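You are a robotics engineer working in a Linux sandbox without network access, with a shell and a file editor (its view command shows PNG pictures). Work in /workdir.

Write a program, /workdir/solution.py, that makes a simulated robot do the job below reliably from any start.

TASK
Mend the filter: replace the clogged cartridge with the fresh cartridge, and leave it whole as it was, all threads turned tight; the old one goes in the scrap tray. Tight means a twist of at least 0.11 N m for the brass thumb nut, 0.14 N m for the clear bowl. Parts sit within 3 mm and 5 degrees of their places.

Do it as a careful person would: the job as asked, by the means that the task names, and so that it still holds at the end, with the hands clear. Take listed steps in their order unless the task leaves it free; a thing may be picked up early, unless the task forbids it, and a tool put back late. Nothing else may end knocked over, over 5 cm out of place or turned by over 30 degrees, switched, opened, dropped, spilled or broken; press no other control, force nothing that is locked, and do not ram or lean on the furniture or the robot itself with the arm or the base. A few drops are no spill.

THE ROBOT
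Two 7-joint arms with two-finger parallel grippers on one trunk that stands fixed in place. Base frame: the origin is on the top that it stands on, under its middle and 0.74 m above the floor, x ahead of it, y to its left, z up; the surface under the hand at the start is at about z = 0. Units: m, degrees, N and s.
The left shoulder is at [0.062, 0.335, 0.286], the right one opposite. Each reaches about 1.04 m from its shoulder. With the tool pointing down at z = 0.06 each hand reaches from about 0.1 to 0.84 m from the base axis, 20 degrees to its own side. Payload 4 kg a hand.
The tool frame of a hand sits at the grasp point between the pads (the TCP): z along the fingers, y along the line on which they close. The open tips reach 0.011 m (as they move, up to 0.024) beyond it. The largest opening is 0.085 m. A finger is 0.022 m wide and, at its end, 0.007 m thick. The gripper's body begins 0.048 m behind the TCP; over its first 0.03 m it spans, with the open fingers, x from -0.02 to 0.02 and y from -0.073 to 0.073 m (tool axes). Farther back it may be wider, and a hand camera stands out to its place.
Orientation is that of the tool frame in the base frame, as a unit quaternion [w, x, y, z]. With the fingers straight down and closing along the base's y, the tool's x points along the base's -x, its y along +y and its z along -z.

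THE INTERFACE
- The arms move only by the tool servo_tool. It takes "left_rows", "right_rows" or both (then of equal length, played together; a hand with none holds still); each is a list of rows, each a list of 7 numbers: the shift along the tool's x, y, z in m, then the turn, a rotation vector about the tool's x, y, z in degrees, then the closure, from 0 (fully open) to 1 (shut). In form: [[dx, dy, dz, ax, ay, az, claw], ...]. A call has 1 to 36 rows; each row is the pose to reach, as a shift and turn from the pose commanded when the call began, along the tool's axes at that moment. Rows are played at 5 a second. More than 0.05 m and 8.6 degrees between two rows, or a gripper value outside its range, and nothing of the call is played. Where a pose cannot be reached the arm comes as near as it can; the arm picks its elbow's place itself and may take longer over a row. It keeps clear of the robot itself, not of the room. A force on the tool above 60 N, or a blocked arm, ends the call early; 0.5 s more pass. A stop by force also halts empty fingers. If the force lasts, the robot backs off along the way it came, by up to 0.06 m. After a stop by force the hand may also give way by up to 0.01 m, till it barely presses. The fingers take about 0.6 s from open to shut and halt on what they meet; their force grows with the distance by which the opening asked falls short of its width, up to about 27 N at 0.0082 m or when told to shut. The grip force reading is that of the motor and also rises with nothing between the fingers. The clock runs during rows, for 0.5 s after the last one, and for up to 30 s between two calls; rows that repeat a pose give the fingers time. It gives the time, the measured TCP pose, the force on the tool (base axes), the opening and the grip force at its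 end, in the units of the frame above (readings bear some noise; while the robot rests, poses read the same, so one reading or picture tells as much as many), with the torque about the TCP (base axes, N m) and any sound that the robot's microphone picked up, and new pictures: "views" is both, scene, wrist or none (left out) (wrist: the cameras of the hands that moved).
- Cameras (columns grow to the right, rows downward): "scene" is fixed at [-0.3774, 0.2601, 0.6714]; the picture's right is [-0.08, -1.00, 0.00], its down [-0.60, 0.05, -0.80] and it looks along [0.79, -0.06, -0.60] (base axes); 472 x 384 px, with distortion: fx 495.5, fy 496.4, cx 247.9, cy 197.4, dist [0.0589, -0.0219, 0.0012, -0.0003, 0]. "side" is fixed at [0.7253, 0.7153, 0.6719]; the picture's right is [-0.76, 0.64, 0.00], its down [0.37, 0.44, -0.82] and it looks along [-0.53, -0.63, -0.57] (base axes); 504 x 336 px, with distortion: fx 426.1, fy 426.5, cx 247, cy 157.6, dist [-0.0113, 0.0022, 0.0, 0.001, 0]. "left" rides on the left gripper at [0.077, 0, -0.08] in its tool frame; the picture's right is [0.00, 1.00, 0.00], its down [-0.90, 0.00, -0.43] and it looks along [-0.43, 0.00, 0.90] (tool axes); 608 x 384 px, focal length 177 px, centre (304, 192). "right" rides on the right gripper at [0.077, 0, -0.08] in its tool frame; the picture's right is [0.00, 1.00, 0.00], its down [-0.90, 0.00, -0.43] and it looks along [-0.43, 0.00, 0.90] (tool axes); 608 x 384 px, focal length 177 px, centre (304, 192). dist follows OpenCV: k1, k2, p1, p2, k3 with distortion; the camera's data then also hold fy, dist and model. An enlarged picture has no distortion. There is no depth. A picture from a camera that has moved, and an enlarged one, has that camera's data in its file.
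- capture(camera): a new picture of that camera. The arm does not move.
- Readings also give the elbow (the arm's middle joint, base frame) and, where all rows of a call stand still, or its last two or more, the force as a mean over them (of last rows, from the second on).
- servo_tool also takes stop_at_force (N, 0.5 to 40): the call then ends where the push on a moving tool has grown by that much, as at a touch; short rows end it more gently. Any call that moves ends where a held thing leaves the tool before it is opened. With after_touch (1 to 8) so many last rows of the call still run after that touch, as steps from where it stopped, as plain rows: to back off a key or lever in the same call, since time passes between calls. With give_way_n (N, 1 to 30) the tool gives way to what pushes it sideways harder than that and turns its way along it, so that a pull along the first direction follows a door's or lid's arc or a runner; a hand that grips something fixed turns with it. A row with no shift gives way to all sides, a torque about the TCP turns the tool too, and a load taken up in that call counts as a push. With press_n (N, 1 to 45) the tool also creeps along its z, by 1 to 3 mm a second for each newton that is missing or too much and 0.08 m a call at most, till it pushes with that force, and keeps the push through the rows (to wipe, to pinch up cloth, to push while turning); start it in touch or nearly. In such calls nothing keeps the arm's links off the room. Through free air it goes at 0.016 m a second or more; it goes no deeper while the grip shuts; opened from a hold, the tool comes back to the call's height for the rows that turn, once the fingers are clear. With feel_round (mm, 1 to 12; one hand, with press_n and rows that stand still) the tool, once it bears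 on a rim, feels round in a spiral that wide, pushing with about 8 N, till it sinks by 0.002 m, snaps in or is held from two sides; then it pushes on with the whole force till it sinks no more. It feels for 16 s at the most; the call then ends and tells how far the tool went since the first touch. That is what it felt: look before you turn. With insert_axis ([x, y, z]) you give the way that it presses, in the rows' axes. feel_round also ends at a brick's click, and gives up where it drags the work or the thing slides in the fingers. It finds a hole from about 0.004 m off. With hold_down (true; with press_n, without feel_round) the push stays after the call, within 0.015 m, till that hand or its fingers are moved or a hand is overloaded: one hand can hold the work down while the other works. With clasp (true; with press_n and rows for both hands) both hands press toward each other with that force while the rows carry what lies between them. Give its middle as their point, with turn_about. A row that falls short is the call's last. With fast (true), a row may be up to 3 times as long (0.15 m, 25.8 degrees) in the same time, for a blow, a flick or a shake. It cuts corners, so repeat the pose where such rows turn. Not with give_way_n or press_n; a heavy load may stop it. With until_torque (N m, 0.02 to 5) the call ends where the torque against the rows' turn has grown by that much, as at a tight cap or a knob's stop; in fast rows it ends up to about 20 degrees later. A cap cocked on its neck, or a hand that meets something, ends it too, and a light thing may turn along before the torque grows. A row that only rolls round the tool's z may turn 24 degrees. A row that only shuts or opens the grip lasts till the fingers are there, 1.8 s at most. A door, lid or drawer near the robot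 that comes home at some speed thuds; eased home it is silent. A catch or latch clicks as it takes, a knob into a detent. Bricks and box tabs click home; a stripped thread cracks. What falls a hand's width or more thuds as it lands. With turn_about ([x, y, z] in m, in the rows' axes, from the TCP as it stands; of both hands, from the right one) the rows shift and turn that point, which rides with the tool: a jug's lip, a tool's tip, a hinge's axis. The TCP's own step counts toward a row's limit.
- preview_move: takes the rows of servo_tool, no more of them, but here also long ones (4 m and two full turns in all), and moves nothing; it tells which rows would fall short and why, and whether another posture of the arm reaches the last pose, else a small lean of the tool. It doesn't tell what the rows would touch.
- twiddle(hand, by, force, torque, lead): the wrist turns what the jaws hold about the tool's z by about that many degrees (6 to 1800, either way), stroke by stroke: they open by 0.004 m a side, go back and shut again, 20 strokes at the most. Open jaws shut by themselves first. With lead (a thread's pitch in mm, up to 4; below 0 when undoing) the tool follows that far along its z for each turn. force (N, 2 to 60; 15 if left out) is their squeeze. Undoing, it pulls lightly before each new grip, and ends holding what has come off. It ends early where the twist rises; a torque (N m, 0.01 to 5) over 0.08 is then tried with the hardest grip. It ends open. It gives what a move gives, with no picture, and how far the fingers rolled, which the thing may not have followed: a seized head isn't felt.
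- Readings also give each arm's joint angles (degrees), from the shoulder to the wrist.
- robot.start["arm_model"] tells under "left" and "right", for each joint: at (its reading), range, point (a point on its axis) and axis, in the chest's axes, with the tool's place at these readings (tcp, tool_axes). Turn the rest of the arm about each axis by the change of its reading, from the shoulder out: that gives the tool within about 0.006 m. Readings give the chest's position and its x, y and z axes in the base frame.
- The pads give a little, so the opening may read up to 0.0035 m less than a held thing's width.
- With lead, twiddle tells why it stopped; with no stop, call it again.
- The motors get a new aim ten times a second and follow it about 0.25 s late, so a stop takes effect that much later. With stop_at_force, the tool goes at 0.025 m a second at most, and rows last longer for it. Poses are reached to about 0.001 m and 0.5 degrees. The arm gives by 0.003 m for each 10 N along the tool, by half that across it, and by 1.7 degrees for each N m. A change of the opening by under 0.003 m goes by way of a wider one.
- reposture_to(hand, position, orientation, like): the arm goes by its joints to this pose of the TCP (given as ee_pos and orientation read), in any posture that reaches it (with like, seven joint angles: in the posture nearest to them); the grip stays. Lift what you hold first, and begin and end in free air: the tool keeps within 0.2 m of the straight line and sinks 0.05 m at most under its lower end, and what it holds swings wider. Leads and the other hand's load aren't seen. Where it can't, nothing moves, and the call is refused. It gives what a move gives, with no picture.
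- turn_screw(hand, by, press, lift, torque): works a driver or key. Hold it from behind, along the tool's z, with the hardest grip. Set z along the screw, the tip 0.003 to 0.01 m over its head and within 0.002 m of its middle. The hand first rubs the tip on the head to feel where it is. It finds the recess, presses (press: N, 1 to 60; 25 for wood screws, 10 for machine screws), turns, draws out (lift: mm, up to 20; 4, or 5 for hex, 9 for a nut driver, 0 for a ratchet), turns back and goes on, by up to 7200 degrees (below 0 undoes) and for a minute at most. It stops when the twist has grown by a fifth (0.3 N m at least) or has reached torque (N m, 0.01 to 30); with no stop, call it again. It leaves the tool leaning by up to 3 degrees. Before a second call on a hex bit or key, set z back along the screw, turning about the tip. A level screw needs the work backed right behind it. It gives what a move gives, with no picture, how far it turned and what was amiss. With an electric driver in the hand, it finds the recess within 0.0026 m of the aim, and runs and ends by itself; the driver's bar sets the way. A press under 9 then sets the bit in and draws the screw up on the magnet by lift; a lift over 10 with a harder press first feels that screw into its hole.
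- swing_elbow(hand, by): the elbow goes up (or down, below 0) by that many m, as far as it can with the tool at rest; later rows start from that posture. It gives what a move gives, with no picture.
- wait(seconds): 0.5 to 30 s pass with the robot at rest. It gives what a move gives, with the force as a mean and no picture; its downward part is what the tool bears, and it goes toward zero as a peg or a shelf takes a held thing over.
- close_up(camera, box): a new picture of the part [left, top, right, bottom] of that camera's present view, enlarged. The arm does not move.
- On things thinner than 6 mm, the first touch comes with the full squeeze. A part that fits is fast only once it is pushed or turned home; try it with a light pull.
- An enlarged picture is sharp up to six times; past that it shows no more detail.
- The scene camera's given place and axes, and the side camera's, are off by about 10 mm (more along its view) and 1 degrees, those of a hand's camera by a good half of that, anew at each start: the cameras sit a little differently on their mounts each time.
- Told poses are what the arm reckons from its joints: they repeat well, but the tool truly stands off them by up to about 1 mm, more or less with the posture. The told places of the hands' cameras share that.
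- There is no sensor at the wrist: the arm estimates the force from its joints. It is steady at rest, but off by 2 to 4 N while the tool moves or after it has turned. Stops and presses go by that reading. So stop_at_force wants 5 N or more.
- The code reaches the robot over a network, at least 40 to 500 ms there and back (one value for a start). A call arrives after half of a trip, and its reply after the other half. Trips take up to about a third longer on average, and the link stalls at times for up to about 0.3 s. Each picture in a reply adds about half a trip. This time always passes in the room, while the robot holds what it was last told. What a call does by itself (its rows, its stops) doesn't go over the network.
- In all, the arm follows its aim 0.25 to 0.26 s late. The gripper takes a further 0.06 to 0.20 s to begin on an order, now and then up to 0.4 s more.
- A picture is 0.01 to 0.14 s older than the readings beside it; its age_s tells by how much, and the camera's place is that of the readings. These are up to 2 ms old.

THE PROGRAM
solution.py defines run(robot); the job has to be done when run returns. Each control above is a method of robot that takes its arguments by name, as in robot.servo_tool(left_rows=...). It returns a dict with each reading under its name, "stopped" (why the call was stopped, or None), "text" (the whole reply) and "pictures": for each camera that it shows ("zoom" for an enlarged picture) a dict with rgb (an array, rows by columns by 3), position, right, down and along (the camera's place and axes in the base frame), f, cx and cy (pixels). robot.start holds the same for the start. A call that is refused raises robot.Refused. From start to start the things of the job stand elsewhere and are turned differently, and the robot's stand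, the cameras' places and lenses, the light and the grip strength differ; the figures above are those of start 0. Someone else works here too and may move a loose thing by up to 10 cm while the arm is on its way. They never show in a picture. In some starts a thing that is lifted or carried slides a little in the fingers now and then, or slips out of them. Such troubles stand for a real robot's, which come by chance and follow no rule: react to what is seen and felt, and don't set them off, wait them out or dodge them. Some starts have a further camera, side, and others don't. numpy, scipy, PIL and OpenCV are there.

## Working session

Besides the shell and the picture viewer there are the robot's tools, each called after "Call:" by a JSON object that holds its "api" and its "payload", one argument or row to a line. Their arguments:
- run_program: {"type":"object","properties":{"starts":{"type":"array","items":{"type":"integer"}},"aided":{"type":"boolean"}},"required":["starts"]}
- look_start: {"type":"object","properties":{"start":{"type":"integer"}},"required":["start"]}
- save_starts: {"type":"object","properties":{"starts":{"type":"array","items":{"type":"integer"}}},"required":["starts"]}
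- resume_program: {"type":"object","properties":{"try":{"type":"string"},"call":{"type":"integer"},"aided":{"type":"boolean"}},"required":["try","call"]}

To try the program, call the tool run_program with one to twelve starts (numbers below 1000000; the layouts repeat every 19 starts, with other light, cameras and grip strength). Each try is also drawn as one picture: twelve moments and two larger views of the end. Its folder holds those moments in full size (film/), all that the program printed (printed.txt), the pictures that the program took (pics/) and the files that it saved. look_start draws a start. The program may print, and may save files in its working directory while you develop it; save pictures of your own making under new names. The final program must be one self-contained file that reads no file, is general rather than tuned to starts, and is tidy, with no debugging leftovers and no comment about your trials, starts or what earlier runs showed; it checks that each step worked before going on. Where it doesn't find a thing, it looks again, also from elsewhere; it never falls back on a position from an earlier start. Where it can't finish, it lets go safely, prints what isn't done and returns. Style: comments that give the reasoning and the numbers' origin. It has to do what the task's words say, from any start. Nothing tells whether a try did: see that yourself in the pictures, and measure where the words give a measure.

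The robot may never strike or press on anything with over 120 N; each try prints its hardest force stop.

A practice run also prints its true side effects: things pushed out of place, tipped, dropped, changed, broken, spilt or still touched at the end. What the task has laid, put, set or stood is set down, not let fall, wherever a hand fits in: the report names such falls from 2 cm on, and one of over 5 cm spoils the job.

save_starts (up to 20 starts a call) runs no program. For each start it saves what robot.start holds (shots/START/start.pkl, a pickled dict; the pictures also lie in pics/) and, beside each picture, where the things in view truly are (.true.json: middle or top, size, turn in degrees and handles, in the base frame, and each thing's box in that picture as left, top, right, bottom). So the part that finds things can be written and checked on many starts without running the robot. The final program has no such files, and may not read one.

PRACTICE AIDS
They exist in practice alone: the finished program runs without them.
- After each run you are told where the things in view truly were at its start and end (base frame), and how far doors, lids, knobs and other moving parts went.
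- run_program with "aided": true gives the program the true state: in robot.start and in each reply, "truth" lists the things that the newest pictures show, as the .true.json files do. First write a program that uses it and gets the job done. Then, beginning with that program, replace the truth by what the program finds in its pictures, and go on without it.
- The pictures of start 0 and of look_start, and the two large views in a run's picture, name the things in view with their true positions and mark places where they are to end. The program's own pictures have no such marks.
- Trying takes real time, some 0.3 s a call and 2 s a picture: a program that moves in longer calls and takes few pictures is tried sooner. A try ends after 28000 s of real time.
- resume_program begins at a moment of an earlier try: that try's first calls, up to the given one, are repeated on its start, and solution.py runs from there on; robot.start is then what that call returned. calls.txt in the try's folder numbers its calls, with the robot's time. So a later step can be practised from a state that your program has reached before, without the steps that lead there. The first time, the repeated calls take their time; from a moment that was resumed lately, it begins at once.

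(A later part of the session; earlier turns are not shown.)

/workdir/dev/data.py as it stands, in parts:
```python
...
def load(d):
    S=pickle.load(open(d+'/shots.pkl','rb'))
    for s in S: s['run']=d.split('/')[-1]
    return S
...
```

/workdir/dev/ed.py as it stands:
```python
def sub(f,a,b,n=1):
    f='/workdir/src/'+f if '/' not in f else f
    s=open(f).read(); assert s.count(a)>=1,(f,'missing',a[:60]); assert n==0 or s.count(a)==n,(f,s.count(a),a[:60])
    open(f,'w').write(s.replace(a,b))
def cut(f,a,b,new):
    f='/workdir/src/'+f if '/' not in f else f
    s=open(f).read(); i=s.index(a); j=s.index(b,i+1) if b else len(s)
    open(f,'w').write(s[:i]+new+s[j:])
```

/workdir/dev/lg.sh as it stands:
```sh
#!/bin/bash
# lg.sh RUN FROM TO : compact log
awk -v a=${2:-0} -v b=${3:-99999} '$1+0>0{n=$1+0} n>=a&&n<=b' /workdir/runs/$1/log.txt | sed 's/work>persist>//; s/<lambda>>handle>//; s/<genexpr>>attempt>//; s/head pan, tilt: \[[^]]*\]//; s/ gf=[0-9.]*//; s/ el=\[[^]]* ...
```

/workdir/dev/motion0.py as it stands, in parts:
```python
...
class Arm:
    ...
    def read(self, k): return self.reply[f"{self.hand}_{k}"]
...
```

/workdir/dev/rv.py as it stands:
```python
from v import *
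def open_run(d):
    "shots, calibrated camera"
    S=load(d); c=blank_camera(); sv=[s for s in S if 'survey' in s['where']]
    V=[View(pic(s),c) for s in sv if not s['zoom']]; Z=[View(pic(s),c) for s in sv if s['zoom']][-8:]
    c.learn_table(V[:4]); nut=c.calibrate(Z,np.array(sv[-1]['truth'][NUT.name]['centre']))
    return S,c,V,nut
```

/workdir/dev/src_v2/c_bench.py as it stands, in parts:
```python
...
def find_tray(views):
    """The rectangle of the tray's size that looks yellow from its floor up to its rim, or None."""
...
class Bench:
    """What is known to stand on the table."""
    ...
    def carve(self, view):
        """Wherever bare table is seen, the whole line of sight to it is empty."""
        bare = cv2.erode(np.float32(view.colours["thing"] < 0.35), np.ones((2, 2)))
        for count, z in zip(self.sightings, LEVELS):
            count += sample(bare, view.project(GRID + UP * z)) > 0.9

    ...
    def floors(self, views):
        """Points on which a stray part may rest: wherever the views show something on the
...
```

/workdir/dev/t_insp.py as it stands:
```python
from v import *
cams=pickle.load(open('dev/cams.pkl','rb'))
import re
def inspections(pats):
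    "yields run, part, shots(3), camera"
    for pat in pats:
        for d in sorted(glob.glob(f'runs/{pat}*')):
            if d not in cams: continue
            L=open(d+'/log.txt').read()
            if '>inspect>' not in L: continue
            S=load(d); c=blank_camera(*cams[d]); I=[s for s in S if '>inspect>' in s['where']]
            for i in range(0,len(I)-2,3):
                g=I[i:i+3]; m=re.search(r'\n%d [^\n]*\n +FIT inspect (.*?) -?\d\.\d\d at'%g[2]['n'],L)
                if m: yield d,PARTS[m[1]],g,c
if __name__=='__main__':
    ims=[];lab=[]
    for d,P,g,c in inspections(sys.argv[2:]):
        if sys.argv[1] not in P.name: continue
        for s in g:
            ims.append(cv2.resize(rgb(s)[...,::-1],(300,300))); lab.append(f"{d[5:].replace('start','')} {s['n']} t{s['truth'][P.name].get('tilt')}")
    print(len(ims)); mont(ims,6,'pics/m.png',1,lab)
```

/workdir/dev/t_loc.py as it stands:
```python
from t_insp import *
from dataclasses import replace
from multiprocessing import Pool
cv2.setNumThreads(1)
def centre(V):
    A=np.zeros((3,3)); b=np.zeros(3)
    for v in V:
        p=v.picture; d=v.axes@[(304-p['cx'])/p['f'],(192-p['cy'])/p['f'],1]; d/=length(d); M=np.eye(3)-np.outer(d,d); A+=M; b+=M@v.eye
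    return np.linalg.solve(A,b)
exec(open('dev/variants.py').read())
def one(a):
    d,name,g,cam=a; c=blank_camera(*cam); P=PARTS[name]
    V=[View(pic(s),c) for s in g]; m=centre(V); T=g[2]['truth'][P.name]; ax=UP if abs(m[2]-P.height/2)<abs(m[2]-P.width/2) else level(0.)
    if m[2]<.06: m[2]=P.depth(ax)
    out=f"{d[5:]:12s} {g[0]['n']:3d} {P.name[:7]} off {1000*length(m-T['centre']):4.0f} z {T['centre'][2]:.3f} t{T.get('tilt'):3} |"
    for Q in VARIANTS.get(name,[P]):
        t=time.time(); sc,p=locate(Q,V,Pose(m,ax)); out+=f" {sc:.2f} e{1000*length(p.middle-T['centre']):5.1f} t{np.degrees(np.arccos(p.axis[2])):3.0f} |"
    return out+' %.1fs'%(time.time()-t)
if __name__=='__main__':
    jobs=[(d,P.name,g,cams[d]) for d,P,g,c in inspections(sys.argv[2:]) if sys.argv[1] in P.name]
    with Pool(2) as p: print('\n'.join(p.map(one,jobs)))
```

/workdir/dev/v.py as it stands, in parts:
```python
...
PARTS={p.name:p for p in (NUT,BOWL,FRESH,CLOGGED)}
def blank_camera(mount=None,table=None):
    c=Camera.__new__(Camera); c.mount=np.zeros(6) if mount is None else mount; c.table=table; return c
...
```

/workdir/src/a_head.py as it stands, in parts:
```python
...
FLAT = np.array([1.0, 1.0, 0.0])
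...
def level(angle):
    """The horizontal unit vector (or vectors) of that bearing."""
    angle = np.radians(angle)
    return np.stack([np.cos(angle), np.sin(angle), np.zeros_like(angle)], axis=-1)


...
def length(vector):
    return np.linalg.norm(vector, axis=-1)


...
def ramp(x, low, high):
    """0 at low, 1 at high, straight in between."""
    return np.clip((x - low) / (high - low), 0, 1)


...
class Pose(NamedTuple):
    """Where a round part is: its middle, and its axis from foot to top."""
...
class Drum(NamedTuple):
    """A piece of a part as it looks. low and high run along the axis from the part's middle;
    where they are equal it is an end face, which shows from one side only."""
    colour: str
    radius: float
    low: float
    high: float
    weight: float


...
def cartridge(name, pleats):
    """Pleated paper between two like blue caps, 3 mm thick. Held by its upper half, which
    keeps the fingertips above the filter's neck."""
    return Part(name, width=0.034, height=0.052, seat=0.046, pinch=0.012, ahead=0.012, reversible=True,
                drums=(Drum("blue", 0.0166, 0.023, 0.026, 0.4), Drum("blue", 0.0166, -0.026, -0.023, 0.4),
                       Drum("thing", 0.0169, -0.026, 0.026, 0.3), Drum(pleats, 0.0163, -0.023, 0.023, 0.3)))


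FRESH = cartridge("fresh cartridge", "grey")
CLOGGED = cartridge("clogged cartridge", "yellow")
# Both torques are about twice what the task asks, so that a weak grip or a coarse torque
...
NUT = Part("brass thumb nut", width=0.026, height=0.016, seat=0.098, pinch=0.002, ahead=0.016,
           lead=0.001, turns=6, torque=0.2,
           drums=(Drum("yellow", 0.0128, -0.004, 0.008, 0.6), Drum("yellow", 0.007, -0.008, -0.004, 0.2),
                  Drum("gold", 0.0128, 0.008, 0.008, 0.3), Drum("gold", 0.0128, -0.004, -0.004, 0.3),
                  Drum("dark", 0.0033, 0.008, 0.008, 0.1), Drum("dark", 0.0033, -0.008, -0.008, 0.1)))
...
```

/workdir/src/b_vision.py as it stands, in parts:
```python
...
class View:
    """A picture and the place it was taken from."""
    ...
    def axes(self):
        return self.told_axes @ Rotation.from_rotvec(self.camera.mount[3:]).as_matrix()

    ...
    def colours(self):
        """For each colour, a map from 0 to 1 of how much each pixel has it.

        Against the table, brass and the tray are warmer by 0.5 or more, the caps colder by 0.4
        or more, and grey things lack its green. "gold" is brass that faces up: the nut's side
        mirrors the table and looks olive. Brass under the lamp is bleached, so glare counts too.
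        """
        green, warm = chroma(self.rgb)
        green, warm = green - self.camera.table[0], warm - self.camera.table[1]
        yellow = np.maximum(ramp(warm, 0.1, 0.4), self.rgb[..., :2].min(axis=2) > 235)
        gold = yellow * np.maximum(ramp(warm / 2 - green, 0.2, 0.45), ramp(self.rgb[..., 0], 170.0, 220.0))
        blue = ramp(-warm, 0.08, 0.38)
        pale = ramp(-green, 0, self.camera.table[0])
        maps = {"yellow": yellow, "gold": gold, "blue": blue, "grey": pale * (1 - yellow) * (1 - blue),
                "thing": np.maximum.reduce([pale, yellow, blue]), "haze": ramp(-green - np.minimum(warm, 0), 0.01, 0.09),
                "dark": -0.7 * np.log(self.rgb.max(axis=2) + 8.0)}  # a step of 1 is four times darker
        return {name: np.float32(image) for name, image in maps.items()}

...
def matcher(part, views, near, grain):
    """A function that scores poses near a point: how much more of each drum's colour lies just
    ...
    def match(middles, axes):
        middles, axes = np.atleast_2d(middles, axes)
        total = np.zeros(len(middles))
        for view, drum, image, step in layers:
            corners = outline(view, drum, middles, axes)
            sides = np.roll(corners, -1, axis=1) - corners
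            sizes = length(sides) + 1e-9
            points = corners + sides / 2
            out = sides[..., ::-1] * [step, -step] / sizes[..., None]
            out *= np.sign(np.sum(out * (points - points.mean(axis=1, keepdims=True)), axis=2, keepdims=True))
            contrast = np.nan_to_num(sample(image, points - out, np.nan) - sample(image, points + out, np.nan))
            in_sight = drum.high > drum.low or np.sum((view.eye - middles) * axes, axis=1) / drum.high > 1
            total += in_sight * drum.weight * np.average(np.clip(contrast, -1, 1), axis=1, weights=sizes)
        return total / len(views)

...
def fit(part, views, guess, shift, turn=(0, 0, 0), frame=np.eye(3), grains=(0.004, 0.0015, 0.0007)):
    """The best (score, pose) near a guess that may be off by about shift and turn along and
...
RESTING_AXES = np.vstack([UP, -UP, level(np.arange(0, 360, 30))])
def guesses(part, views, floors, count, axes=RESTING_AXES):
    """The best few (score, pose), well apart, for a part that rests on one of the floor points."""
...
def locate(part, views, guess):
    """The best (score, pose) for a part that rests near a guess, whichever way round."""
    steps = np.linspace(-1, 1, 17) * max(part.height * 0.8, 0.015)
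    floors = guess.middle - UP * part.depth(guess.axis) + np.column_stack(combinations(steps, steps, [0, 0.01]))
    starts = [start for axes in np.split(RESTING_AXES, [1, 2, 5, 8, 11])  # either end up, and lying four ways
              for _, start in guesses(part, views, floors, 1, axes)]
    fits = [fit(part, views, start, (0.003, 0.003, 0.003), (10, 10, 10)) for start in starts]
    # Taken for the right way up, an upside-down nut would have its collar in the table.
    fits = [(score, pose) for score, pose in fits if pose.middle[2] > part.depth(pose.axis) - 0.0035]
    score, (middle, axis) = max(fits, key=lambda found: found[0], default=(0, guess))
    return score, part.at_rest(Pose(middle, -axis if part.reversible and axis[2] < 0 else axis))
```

View /workdir/pics/m.png

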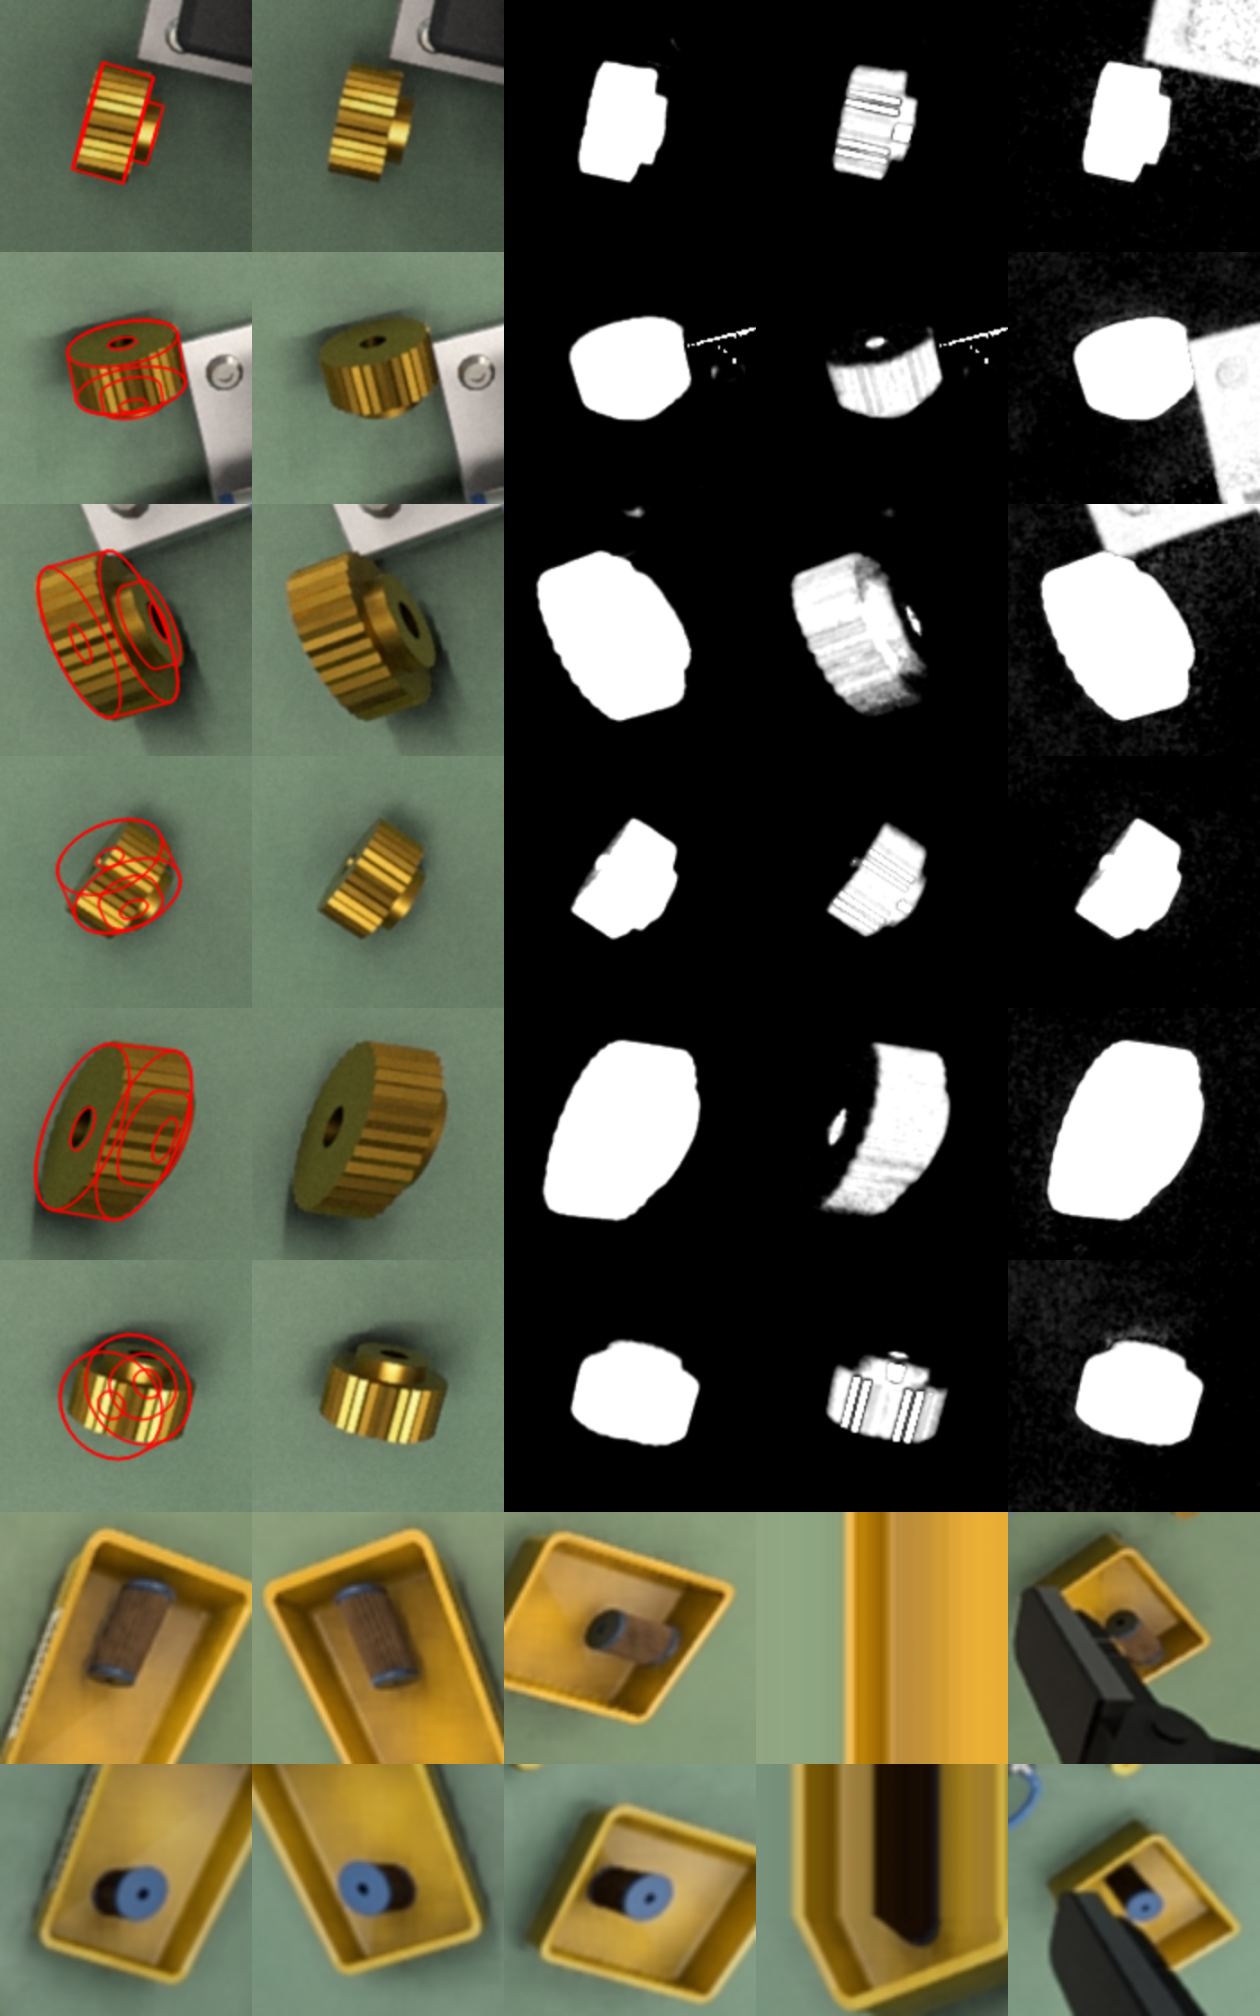

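```bash
cd /workdir && cat > /tmp/e7.py <<'EOF'
import sys; sys.path.insert(0,'dev')
from ed import *
sub('b_vision.py','''    fits = [fit(part, views, start, (0.003, 0.003, 0.003), (10, 10, 10)) for start in starts]
''','''    fits = [fit(part, views, start, (0.003, 0.003, 0.003), (tilt, tilt, 12))  # flat, or propped on something
            for start in starts for tilt in (1, 12)]
''')
sub('b_vision.py','''        maps = {"yellow": yellow, "gold": gold, "blue": blue, "grey": pale * (1 - yellow) * (1 - blue),
''','''        maps = {"yellow": yellow, "gold": gold, "blue": blue, "pale": np.maximum(pale, blue),
                "brown": pale * yellow, "grey": pale * (1 - yellow) * (1 - blue),
''')
EOF
python3 /tmp/e7.py
cat > dev/variants.py <<'EOF'
D=Drum
caps=(Drum("blue", 0.0166, 0.023, 0.026, 0.4), Drum("blue", 0.0166, -0.026, -0.023, 0.4))
VARIANTS={CLOGGED.name:[CLOGGED,replace(CLOGGED,drums=caps+(Drum("pale", 0.0169, -0.026, 0.026, 0.3), Drum("brown", 0.0163, -0.023, 0.023, 0.3))),
replace(CLOGGED,drums=caps+(Drum("pale", 0.0169, -0.026, 0.026, 0.3), Drum("grey", 0.0163, -0.023, 0.023, 0.3)))],
FRESH.name:[FRESH,replace(FRESH,drums=caps+(Drum("pale", 0.0169, -0.026, 0.026, 0.3), Drum("grey", 0.0163, -0.023, 0.023, 0.3))),
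replace(CLOGGED,drums=caps+(Drum("pale", 0.0169, -0.026, 0.026, 0.3), Drum("brown", 0.0163, -0.023, 0.023, 0.3)))]}
EOF
cat > dev/t_find.py <<'EOF'
from rv import *
import re,os
from dataclasses import replace
from multiprocessing import Pool
cv2.setNumThreads(1)
exec(open('dev/variants.py').read())
cams=pickle.load(open('dev/cams.pkl','rb'))
def bench_of(d,S,c):
    sv=[s for s in S if 'survey' in s['where']]; V=[View(pic(s),c) for s in sv if not s['zoom']]
    b=Bench(); b.filter=np.array(sv[-1]['truth'][NUT.name]['centre'])*FLAT; b.tray=find_tray(V[:4])
    f='/tmp/sight_'+d[5:]+'.npz'
    if os.path.exists(f): b.sightings=np.load(f)['s']
    else:
        for v in V: b.carve(v)
        np.savez_compressed(f,s=b.sightings)
    return b
def one(d):
    L=open(d+'/log.txt').read(); out=[]
    if 'find>picture' not in L: return ''
    S=load(d); c=blank_camera(*cams[d]); I=[s for s in S if s['where'].endswith('find>picture')]; b=None
    for i in range(0,min(len(I)-2,15),3):
        g=I[i:i+3]; m=re.search(r'\n%d .*? FIT inspect (.*?) -?\d\.\d\d at'%g[2]['n'],L.replace('FIT locate','FIT inspect'),re.S)
        if not m or sys.argv[1] not in m[1]: continue
        P=PARTS[m[1]]; b=b or bench_of(d,S,c); V=[View(pic(s),c) for s in g]; T=g[2]['truth'][P.name]; fl=b.floors(V)
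        o=f"{d[5:]:12s} {g[0]['n']:3d} {P.name[:5]} z {T['centre'][2]:.3f} t{T['tilt']:3} |"
        for Q in VARIANTS.get(P.name,[P])[:2]:
            o+=' '.join(f"{sc:.2f}/{1000*length(p.middle-T['centre']):<3.0f}" for sc,p in guesses(Q,V,fl,4))+' |'
        out.append(o+'\n')
    return ''.join(out)
if __name__=='__main__':
    with Pool(2) as p: print(''.join(p.map(one,[d for pat in sys.argv[2:] for d in sorted(glob.glob(f'runs/{pat}*'))],1)))
EOF
export OMP_NUM_THREADS=1; python3 dev/t_find.py "" 016; sed -i 's/ if sys.argv\[1\] in P.name\]/ if sys.argv[1] in P.name and (not os.environ.get("NEAR") or length(centre([View(pic(s),c) for s in g])-g[2]["truth"][P.name]["centre"])<.1)]/; s/^from dataclasses/import os\nfrom dataclasses/' dev/t_loc.py;  NEAR=1 python3 dev/t_loc.py cartridge 016;  python3 dev/t_loc.py nut 014_start3 016_start3 016_start17
```

```text
016_start0    72 clear z 0.027 t 91 |0.98/2   0.38/147 0.35/107 0.32/202 |
016_start0   199 clogg z 0.021 t 90 |0.36/381 0.29/232 0.26/343 0.21/238 |0.35/381 0.29/232 0.26/343 0.24/6   |
016_start0   256 clogg z 0.021 t 90 |0.46/378 0.33/347 0.29/234 0.22/369 |0.46/378 0.33/347 0.29/234 0.22/369 |
016_start0   316 clogg z 0.021 t 90 |0.50/376 0.31/234 0.25/347 0.20/394 |0.49/376 0.31/234 0.25/347 0.20/394 |
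016_start0   376 clogg z 0.021 t 90 |0.55/381 0.27/234 0.20/343 0.17/217 |0.55/381 0.27/234 0.20/343 0.17/217 |
016_start1   142 clogg z 0.030 t  0 |0.49/357 0.25/276 0.25/170 0.24/314 |0.49/357 0.44/5   0.25/276 0.25/170 |
016_start1   198 clogg z 0.030 t  0 |0.50/360 0.34/276 0.29/167 0.25/303 |0.50/360 0.34/276 0.29/167 0.25/303 |
016_start1   258 clogg z 0.030 t  0 |0.52/360 0.29/167 0.26/280 0.24/314 |0.52/360 0.42/5   0.29/167 0.26/280 |
016_start1   303 clogg z 0.030 t  0 |0.55/360 0.24/170 0.20/276 0.18/161 |0.55/360 0.24/6   0.24/170 0.20/276 |
016_start1   359 clogg z 0.030 t  0 |0.50/360 0.31/164 0.29/280 0.24/314 |0.50/360 0.48/5   0.31/164 0.29/280 |
016_start10   69 clear z 0.041 t  0 |0.91/6   0.39/132 0.35/196 0.33/143 |
016_start10  205 fresh z 0.017 t 90 |0.53/1   0.31/121 0.28/104 0.23/137 |0.53/1   0.31/121 0.28/104 0.23/137 |
016_start11  142 clogg z 0.026 t  0 |0.54/5   0.46/388 0.32/59  0.27/163 |0.49/5   0.46/388 0.32/59  0.27/163 |
016_start11  209 fresh z 0.026 t  0 |0.52/2   0.31/121 0.28/238 0.21/120 |0.52/2   0.31/121 0.28/436 0.28/238 |
016_start11  286 brass z 0.008 t  0 |0.77/4   0.20/280 0.17/208 0.15/227 |
016_start13   67 clear z 0.041 t  0 |0.82/5   0.44/114 0.40/154 0.38/190 |
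016_start13  197 fresh z 0.026 t  0 |0.50/4   0.31/138 0.29/251 0.21/138 |0.50/4   0.31/138 0.29/251 0.25/451 |
016_start13  243 fresh z 0.017 t 90 |0.51/3   0.32/135 0.29/222 0.25/398 |0.51/3   0.37/398 0.32/135 0.29/222 |
016_start17  119 brass z 0.011 t167 |0.76/4   0.24/309 0.24/73  0.23/294 |
016_start17  188 clogg z 0.017 t 90 |0.53/2   0.44/97  0.29/131 0.28/168 |0.47/2   0.43/97  0.29/131 0.28/168 |
016_start17  238 clogg z 0.017 t 90 |0.47/184 0.47/3   0.26/68  0.23/34  |0.47/184 0.42/3   0.26/68  0.25/34  |
016_start17  278 clogg z 0.017 t 90 |0.46/2   0.44/165 0.29/80  0.27/187 |0.44/165 0.39/2   0.29/80  0.27/187 |
016_start17  321 clogg z 0.017 t 90 |0.50/188 0.44/2   0.30/174 0.29/244 |0.50/188 0.38/4   0.30/174 0.29/244 |
016_start2   120 brass z 0.008 t180 |0.75/4   0.30/106 0.28/129 0.21/97  |
016_start2   222 fresh z 0.017 t 90 |0.69/1   0.34/548 0.31/261 0.28/371 |0.69/1   0.50/548 0.31/261 0.28/371 |
016_start2   400 brass z 0.008 t  0 |0.78/4   0.15/595 0.15/867 0.14/278 |
016_start3   121 brass z 0.013 t 90 |0.67/6   0.35/196 0.26/219 0.24/536 |
016_start3   222 clogg z 0.016 t 90 |0.56/4   0.31/159 0.26/103 0.25/175 |0.50/4   0.31/159 0.26/103 0.25/175 |
016_start3   290 fresh z 0.026 t  0 |0.54/2   0.27/202 0.27/159 0.23/219 |0.54/2   0.27/159 0.27/202 0.23/219 |
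016_start5    66 clear z 0.027 t 91 |0.77/4   0.63/61  0.37/295 0.36/279 |
016_start5   115 clear z 0.027 t 91 |0.83/6   0.36/274 0.35/259 0.33/379 |
016_start5   162 clear z 0.027 t 91 |0.71/7   0.42/258 0.39/225 0.37/259 |
016_start5   211 clear z 0.027 t 91 |0.72/11  0.44/258 0.37/287 0.36/223 |
016_start5   259 clear z 0.027 t 91 |0.73/11  0.42/258 0.41/225 0.40/433 |
016_start6   168 fresh z 0.026 t  0 |0.58/2   0.28/161 0.27/271 0.25/161 |0.58/2   0.28/161 0.27/271 0.25/161 |
016_start6   232 brass z 0.008 t  0 |0.83/3   0.19/253 0.17/145 0.16/182 |
016_start6   278 brass z 0.008 t180 |0.81/4   0.28/286 0.16/239 0.14/163 |
016_start8    66 clear z 0.027 t 91 |0.79/4   0.42/62  0.39/133 0.34/115 |
016_start8   306 clear z 0.041 t  0 |0.80/6   0.37/129 0.33/161 0.26/106 |
016_start9    66 clear z 0.093 t  0 |0.37/7   0.31/93  0.29/65  0.27/68  |
016_start9   266 clogg z 0.072 t  0 |0.52/1   0.48/202 0.32/82  0.27/83  |0.48/202 0.48/1   0.32/82  0.27/83  |
016_start9   352 brass z 0.008 t  0 |0.77/1   0.31/400 0.29/382 0.21/391 |
016_start9   388 brass z 0.008 t  0 |0.81/2   0.32/305 0.19/329 0.17/217 |
016_start9   490 clear z 0.027 t 91 |0.80/4   0.41/58  0.41/171 0.37/218 |

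016_start10  217 fresh c off    2 z 0.017 t 90 | 0.62 e  1.1 t 90 | 0.62 e  1.1 t 90 | 0.54 e  1.4 t 90 | 4.3s
016_start11  156 clogged off    6 z 0.026 t  0 | 0.58 e  0.9 t  0 | 0.54 e  0.9 t  0 | 0.52 e  0.9 t  0 | 3.8s
016_start11  233 fresh c off    9 z 0.026 t  0 | 0.63 e  0.7 t  0 | 0.63 e  0.7 t  0 | 0.59 e  0.7 t  0 | 6.9s
016_start13  212 fresh c off    5 z 0.026 t  0 | 0.64 e  0.4 t  0 | 0.64 e  0.4 t  0 | 0.60 e  0.4 t  0 | 4.1s
016_start13  256 fresh c off    3 z 0.017 t 90 | 0.76 e  0.8 t 90 | 0.76 e  0.8 t 90 | 0.68 e  0.8 t 90 | 4.1s
016_start17  203 clogged off    2 z 0.017 t 90 | 0.75 e  0.3 t 90 | 0.68 e  0.3 t 90 | 0.57 e  0.2 t 90 | 4.9s
016_start17  254 clogged off    2 z 0.017 t 90 | 0.69 e  0.3 t 90 | 0.63 e  0.2 t 90 | 0.54 e  0.2 t 90 | 4.8s
016_start17  293 clogged off    3 z 0.017 t 90 | 0.69 e  0.6 t 90 | 0.63 e  0.6 t 90 | 0.53 e  0.7 t 90 | 4.1s
016_start17  336 clogged off    3 z 0.017 t 90 | 0.65 e  0.7 t 90 | 0.60 e  0.6 t 90 | 0.51 e  0.5 t 90 | 3.8s
016_start17  415 fresh c off    4 z 0.026 t  0 | 0.66 e  0.7 t  0 | 0.66 e  0.7 t  0 | 0.62 e  0.7 t  0 | 3.9s
016_start2   234 fresh c off    1 z 0.017 t 90 | 0.78 e  1.5 t 90 | 0.78 e  1.5 t 90 | 0.69 e  1.5 t 90 | 3.9s
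016_start3   236 clogged off    6 z 0.016 t 90 | 0.62 e  1.4 t 90 | 0.56 e  1.5 t 90 | 0.57 e 49.0 t  0 | 4.6s
016_start3   303 fresh c off    3 z 0.026 t  0 | 0.56 e  1.4 t  0 | 0.56 e  1.4 t  0 | 0.53 e  1.5 t  0 | 4.3s
016_start6   186 fresh c off    4 z 0.026 t  0 | 0.54 e  1.5 t  0 | 0.54 e  1.5 t  0 | 0.51 e  1.6 t  0 | 4.5s
016_start9   279 clogged off    7 z 0.072 t  0 | 0.48 e  1.5 t  0 | 0.44 e  1.4 t  0 | 0.35 e  1.7 t  0 | 4.4s
014_start3   191 brass t off   12 z 0.013 t 90 | 0.42 e  1.8 t 90 | 7.7s
016_start3   144 brass t off    9 z 0.013 t 90 | 0.39 e  2.0 t141 | 7.8s
016_start17  132 brass t off    3 z 0.011 t167 | 0.70 e  0.8 t169 | 8.2s
016_start17  536 brass t off    6 z 0.008 t  0 | 0.64 e  1.2 t  0 | 7.9s
```

```bash
cd /workdir && cat > /tmp/t4.py <<'EOF'
import sys; sys.path.insert(0,'dev')
from t_loc import *
for d,P,g,c in inspections(['014_start3','016_start3']):
    if P is not NUT: continue
    V=[View(pic(s),c) for s in g]; print([s['truth'][P.name]['centre'] for s in g]); T=g[2]['truth'][P.name]; m=np.array(T['centre'])
    fs=sorted([fit(P,V,Pose(m,a),(.001,.001,.001),(0,0,10)) for a in RESTING_AXES[2:]],key=lambda f:-f[0]); fs=[fs[0],locate(P,V,Pose(m,level(0.)))]
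    for sc,pose in fs:
        print(sc,pose,1000*(pose.middle-m))
        for gr in (.005,.0015,.0007):
            print(gr,[np.array([matcher(replace(P,drums=(x,)),[v],m,gr)(*pose)[0] for x in P.drums]) for v in V])
EOF
python3 /tmp/t4.py
```

```text
[[0.147, 0.054, 0.013], [0.147, 0.054, 0.013], [0.147, 0.054, 0.013]]
0.4234628165055176 Pose(middle=array([0.15, 0.06, 0.01]), axis=array([-0.71,  0.7 ,  0.  ])) [-0.98  1.48  0.13]
0.005 [array([ 0.49,  0.06,  0.  ,  0.01,  0.  , -0.  ]), array([ 0.56,  0.1 , -0.06,  0.  ,  0.01,  0.  ]), array([0.55, 0.09, 0.  , 0.07, 0.  , 0.01])]
0.0015 [array([ 0.41,  0.08,  0.  ,  0.  ,  0.  , -0.  ]), array([ 0.51,  0.07, -0.1 ,  0.  ,  0.04,  0.  ]), array([0.45, 0.07, 0.  , 0.02, 0.  , 0.05])]
0.0007 [array([ 0.31,  0.04,  0.  , -0.  ,  0.  , -0.  ]), array([ 0.41,  0.05, -0.07,  0.  ,  0.06,  0.  ]), array([0.35, 0.04, 0.  , 0.02, 0.  , 0.08])]
0.4274674412335069 Pose(middle=array([0.15, 0.06, 0.01]), axis=array([-0.72,  0.7 ,  0.  ])) [-0.98  1.48  0.  ]
0.005 [array([ 0.49,  0.06,  0.  ,  0.01,  0.  , -0.  ]), array([ 0.56,  0.1 , -0.06,  0.  ,  0.01,  0.  ]), array([0.55, 0.09, 0.  , 0.06, 0.  , 0.  ])]
0.0015 [array([ 0.41,  0.08,  0.  ,  0.  ,  0.  , -0.  ]), array([ 0.51,  0.07, -0.1 ,  0.  ,  0.04,  0.  ]), array([0.45, 0.07, 0.  , 0.02, 0.  , 0.05])]
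0.0007 [array([ 0.32,  0.04,  0.  , -0.  ,  0.  , -0.  ]), array([ 0.41,  0.04, -0.07,  0.  ,  0.06,  0.  ]), array([0.35, 0.04, 0.  , 0.02, 0.  , 0.08])]
[[0.178, -0.112, 0.013], [0.178, -0.112, 0.013], [0.178, -0.112, 0.013]]
0.37146156823474225 Pose(middle=array([ 0.18, -0.11,  0.01]), axis=array([-0.39,  0.92,  0.  ])) [0.03 0.12 0.63]
0.005 [array([0.52, 0.07, 0.01, 0.  , 0.  , 0.  ]), array([ 0.56,  0.09, -0.06,  0.  ,  0.01,  0.  ]), array([0.54, 0.09, 0.  , 0.06, 0.  , 0.01])]
0.0015 [array([ 0.43,  0.09, -0.06,  0.  ,  0.  ,  0.  ]), array([ 0.51,  0.08, -0.09,  0.  ,  0.03,  0.  ]), array([0.42, 0.07, 0.  , 0.02, 0.  , 0.03])]
0.0007 [array([ 0.35,  0.07, -0.08,  0.  ,  0.  ,  0.  ]), array([ 0.35,  0.07, -0.05,  0.  ,  0.02,  0.  ]), array([ 0.29,  0.04,  0.  , -0.01,  0.  ,  0.06])]
0.38998543270890274 Pose(middle=array([ 0.18, -0.11,  0.01]), axis=array([-0.1 ,  0.62, -0.78])) [-0.69  1.25  1.4 ]
0.005 [array([0.45, 0.12, 0.  , 0.23, 0.  , 0.  ]), array([0.56, 0.09, 0.  , 0.25, 0.  , 0.  ]), array([ 0.51,  0.1 ,  0.  ,  0.19,  0.  , -0.01])]
0.0015 [array([ 0.32,  0.06,  0.  ,  0.14,  0.  , -0.01]), array([0.47, 0.07, 0.  , 0.2 , 0.  , 0.  ]), array([ 0.32,  0.01,  0.  ,  0.09,  0.  , -0.01])]
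0.0007 [array([ 0.19,  0.05,  0.  ,  0.09,  0.  , -0.01]), array([ 0.29,  0.04,  0.  ,  0.13,  0.  , -0.  ]), array([ 0.17,  0.  ,  0.  ,  0.07,  0.  , -0.  ])]
```

```bash
cd /workdir && cat > /tmp/e8.py <<'EOF'
import sys; sys.path.insert(0,'dev')
from ed import *
sub('b_vision.py','''            in_sight = drum.high > drum.low or np.sum((view.eye - middles) * axes, axis=1) / drum.high > 1
            total += in_sight * drum.weight''','''            share = drum.high > drum.low or ramp(np.sign(drum.high) * axes[:, 2], 0.8, 0.95)
            total += share * drum.weight''')
sub('a_head.py','''where they are equal it is an end face, which shows from one side only."""''','''where they are equal it is an end face, which counts only while it faces up."""''')
sub('a_head.py','Drum("thing", 0.0169','Drum("pale", 0.0169')
sub('a_head.py','cartridge("clogged cartridge", "yellow")','cartridge("clogged cartridge", "brown")')
EOF
python3 /tmp/e8.py; echo "D=Drum
VARIANTS={}" > dev/variants.py; export OMP_NUM_THREADS=1;  python3 dev/t_loc.py nut 014_start3 016_start3 016_start17 016_start6
W=200 dev/lg.sh 016_start3 100 200 | grep -v "preview_move\|cross>move\|close_up close_up\|swing_elbow\|circle" | sed 's/ F=\[[^]]*\]//; s/dropping_travel>//'
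```

```text
014_start3   191 brass t off   12 z 0.013 t 90 | 0.41 e  1.6 t 90 | 6.5s
016_start3   144 brass t off    9 z 0.013 t 90 | 0.40 e  0.2 t 90 | 7.4s
016_start17  132 brass t off    3 z 0.011 t167 | 0.70 e  0.8 t169 | 7.6s
016_start17  536 brass t off    6 z 0.008 t  0 | 0.64 e  1.2 t  0 | 5.9s
016_start6   247 brass t off    7 z 0.008 t  0 | 0.62 e  0.7 t  0 | 5.7s
016_start6   294 brass t off    7 z 0.008 t180 | 0.56 e  1.8 t180 | 7.7s
100 unscrew>spin 25 t=212.5 p=[0.224 0.0742 0.1292] hd=-156 tilt=0.2 o=0.0252 
101 unscrew>regrip>release>open_to 1 t=213.5 p=[0.2235 0.0753 0.1296] hd=-157 tilt=0.3 o=0.0444 
102 unscrew>regrip>spin 25 t=219.1 p=[0.2235 0.0756 0.1293] hd=-67 tilt=0.2 o=0.0444 
103 unscrew>regrip>move 1 t=219.9 p=[0.2223 0.0743 0.1293] hd=-67 tilt=0.3 o=0.0444 
104 unscrew>regrip>grip>open_to 1 t=221.1 p=[0.2224 0.0745 0.1294] hd=-67 tilt=0.3 o=0.0252 
105 unscrew>spin 25 t=226.7 p=[0.2236 0.0737 0.1303] hd=-156 tilt=0.2 o=0.0252 
106 unscrew>regrip>release>open_to 1 t=227.9 p=[0.2219 0.0742 0.1303] hd=-157 tilt=0.4 o=0.0444 
107 unscrew>regrip>spin 25 t=233.5 p=[0.2218 0.0744 0.1302] hd=-66 tilt=0.4 o=0.0444 
108 unscrew>regrip>grip>open_to 1 t=235.2 p=[0.2223 0.0744 0.1301] hd=-66 tilt=0.3 o=0.0252 
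109 unscrew>spin 25 t=240.8 p=[0.2233 0.074 0.1315] hd=-156 tilt=0.2 o=0.0252 
110 unscrew>comes_off>nudge 1 t=241.6 p=[0.2213 0.075 0.1367] hd=-156 tilt=0.1 o=0.0255 
112 put_aside>travel>rise>move 1 t=243.4 p=[0.2217 0.0739 0.151] hd=-156 tilt=0.0 o=0.0252 
## take off the nut: it slipped out of the fingers
116 find>open_to 1 t=250.0 p=[0.1501 -0.0692 0.0913] hd=80 tilt=0.1 o=0.0851 
117 find>rise>move 3 t=251.2 p=[0.15 -0.0691 0.1504] hd=80 tilt=0.2 o=0.0851 
121 find>picture capture taken
129 find>picture capture taken
138 find>picture capture taken
 FIT inspect nut 0.36 at [ 0.176 -0.1093 0.0106] ax [0.11 0.22 0.97] moved [-1.5 0.7 2.6] ERR [-2. 2.7 -2.4] tilt 90
 FIT inspect nut 0.39 at [ 0.1773 -0.1108 0.0157] ax [-0.1 0.62 -0.78] moved [-0.2 -0.8 -2.3] ERR [-0.7 1.2 2.7] tilt 90
 FIT inspect nut 0.25 at [ 0.1796 -0.1103 0.0141] ax [-0.94 0.31 -0.16] moved [-0.4 -0.3 1.1] ERR [1.6 1.7 1.1] tilt 90
 FIT inspect nut 0.25 at [ 0.1741 -0.1091 0.0111] ax [ 0.93 -0.25 0.27] moved [-0.9 0.9 -1.9] ERR [-3.9 2.9 -1.9] tilt 90
 FIT inspect nut 0.24 at [ 0.1741 -0.1089 0.0114] ax [ 0.92 -0.28 0.27] moved [-0.9 1.1 -1.6] ERR [-3.9 3.1 -1.6] tilt 90
159 pick_up>open_to 1 t=306.9 p=[0.1753 -0.1009 0.1089] hd=99 tilt=5.0 o=0.0441 
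 FIT confirm nut 0.39 at [ 0.1775 -0.1119 0.0144] ax [-0.1 0.62 -0.78] moved [ 0.2 -1.1 0. ] ERR [-0.5 0.1 1.4] tilt 90
 FIT confirm nut 0.40 at [ 0.1767 -0.1089 0.0144] ax [ 0.1 -0.62 0.78] moved [-0.7 2. 0. ] ERR [-1.3 3.1 1.4] tilt 90
161 pick_up>creep>move 11 {'stop_at_force': 10} t=310.2 p=[0.1766 -0.1063 0.0591] hd=99 tilt=4.9 o=0.0441 
 FIT confirm nut 0.30 at [ 0.1777 -0.1112 0.0144] ax [-0.1 0.62 -0.78] moved [0.2 0.7 0. ] ERR [-0.3 0.8 1.4] tilt 90
 FIT confirm nut 0.35 at [ 0.1768 -0.1069 0.0144] ax [ 0.1 -0.62 0.78] moved [-0.7 5. 0. ] ERR [-1.2 5.1 1.4] tilt 90
## take off the nut: it is not quite as it was
164 pick_up>travel>rise>move 3 t=312.4 p=[0.1765 -0.1066 0.1143] hd=99 tilt=4.7 o=0.0441 
169 pick_up>travel>move 1 t=320.0 p=[0.1742 -0.1007 0.1119] hd=-71 tilt=5.1 o=0.0441 
170 pick_up>open_to 1 t=320.8 p=[0.1744 -0.1007 0.1118] hd=-71 tilt=5.1 o=0.0441 
 FIT confirm nut 0.32 at [ 0.1766 -0.1078 0.0144] ax [ 0.1 -0.62 0.78] moved [-0.2 -0.9 0. ] ERR [-1.4 4.2 1.4] tilt 90
 FIT confirm nut 0.33 at [ 0.1768 -0.1096 0.0144] ax [-0.1 0.62 -0.78] moved [-0. -2.7 0. ] ERR [-1.2 2.4 1.4] tilt 90
172 pick_up>creep>move 11 {'stop_at_force': 10} t=324.2 p=[0.1754 -0.1051 0.0619] hd=-71 tilt=4.7 o=0.0441 
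 FIT confirm nut 0.38 at [ 0.177 -0.1086 0.0144] ax [ 0.1 -0.62 0.78] moved [ 0.3 -0.8 0. ] ERR [-1. 3.4 1.4] tilt 90
 FIT confirm nut 0.39 at [ 0.1771 -0.1101 0.0144] ax [-0.1 0.62 -0.78] moved [ 0.5 -2.4 0. ] ERR [-0.9 1.9 1.4] tilt 90
174 pick_up 7 {'stop_at_force': 10} t=326.8 p=[0.1764 -0.1091 0.0325] hd=-71 tilt=5.3 o=0.0441 
175 pick_up>grip>open_to 1 t=328.5 p=[0.1772 -0.1081 0.0322] hd=-71 tilt=5.2 o=0.0252 
177 put_aside>travel>rise>move 4 t=330.8 p=[0.1772 -0.1085 0.0975] hd=-71 tilt=5.2 o=0.0252 
186 put_aside>travel>move 1 t=346.1 p=[0.2615 0.2949 0.0842] hd=120 tilt=43.1 o=0.0252 
 FIT check_hold nut 0.38 at [0.2551 0.3074 0.0701] ax [ 0.03 -0.05 1. ] moved [-0.8 2.7 -0.3] ERR [ 2.1 -1.6 0.1] tilt 125
 FIT check_hold nut 0.55 at [0.2541 0.3091 0.0734] ax [ 0.47 -0.81 0.35] moved [-1.7 4.4 3. ] ERR [1.1 0.1 3.4] tilt 125
## take off the nut: it has turned in the fingers
188 get_rid>comes_off>nudge 1 t=347.4 p=[0.2629 0.2913 0.0878] hd=120 tilt=43.1 o=0.0252 
194 get_rid>put_aside>travel>move 1 t=356.2 p=[0.2883 0.1883 0.0858] hd=40 tilt=26.1 o=0.0252 
 FIT check_hold nut 0.54 at [0.2831 0.185 0.0669] ax [0.02 0.02 1. ] moved [-1.8 -0.5 -0.1] ERR [1.1 1. 0.9] tilt 56
 FIT check_hold nut 0.54 at [0.2816 0.1827 0.0655] ax [0.06 0.05 1. ] moved [-3.3 -2.7 -1.5] ERR [-0.4 -1.3 -0.5] tilt 56
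196 get_rid>put_aside>touch_down 10 {'stop_at_force': 10} t=359.5 p=[0.2879 0.1874 0.0393] hd=40 tilt=26.2 o=0.0252 
197 get_rid>put_aside>touch_down 20 {'stop_at_force': 6} t=361.4 p=[0.2884 0.188 0.0324] hd=40 tilt=26.1 o=0.0252 row 7: TOUCH
198 get_rid>put_aside>let_go>release>open_to 1 t=362.6 p=[0.2883 0.1879 0.0324] hd=40 tilt=26.1 o=0.0441 
199 get_rid>put_aside>let_go>move 4 t=364.0 p=[0.3044 0.2009 0.075] hd=40 tilt=26.1 o=0.0441 
 FIT confirm nut 0.68 at [0.2913 0.1898 0.008 ] ax [0. 0. 1.] moved [6.3 4.7 0. ] ERR [0.3 0.8 0. ] tilt 0
 FIT confirm nut 0.49 at [0.2877 0.1865 0.008 ] ax [ 0. 0. -1.] moved [2.7 1.4 0. ] ERR [-3.3 -2.5 0. ] tilt 0
```

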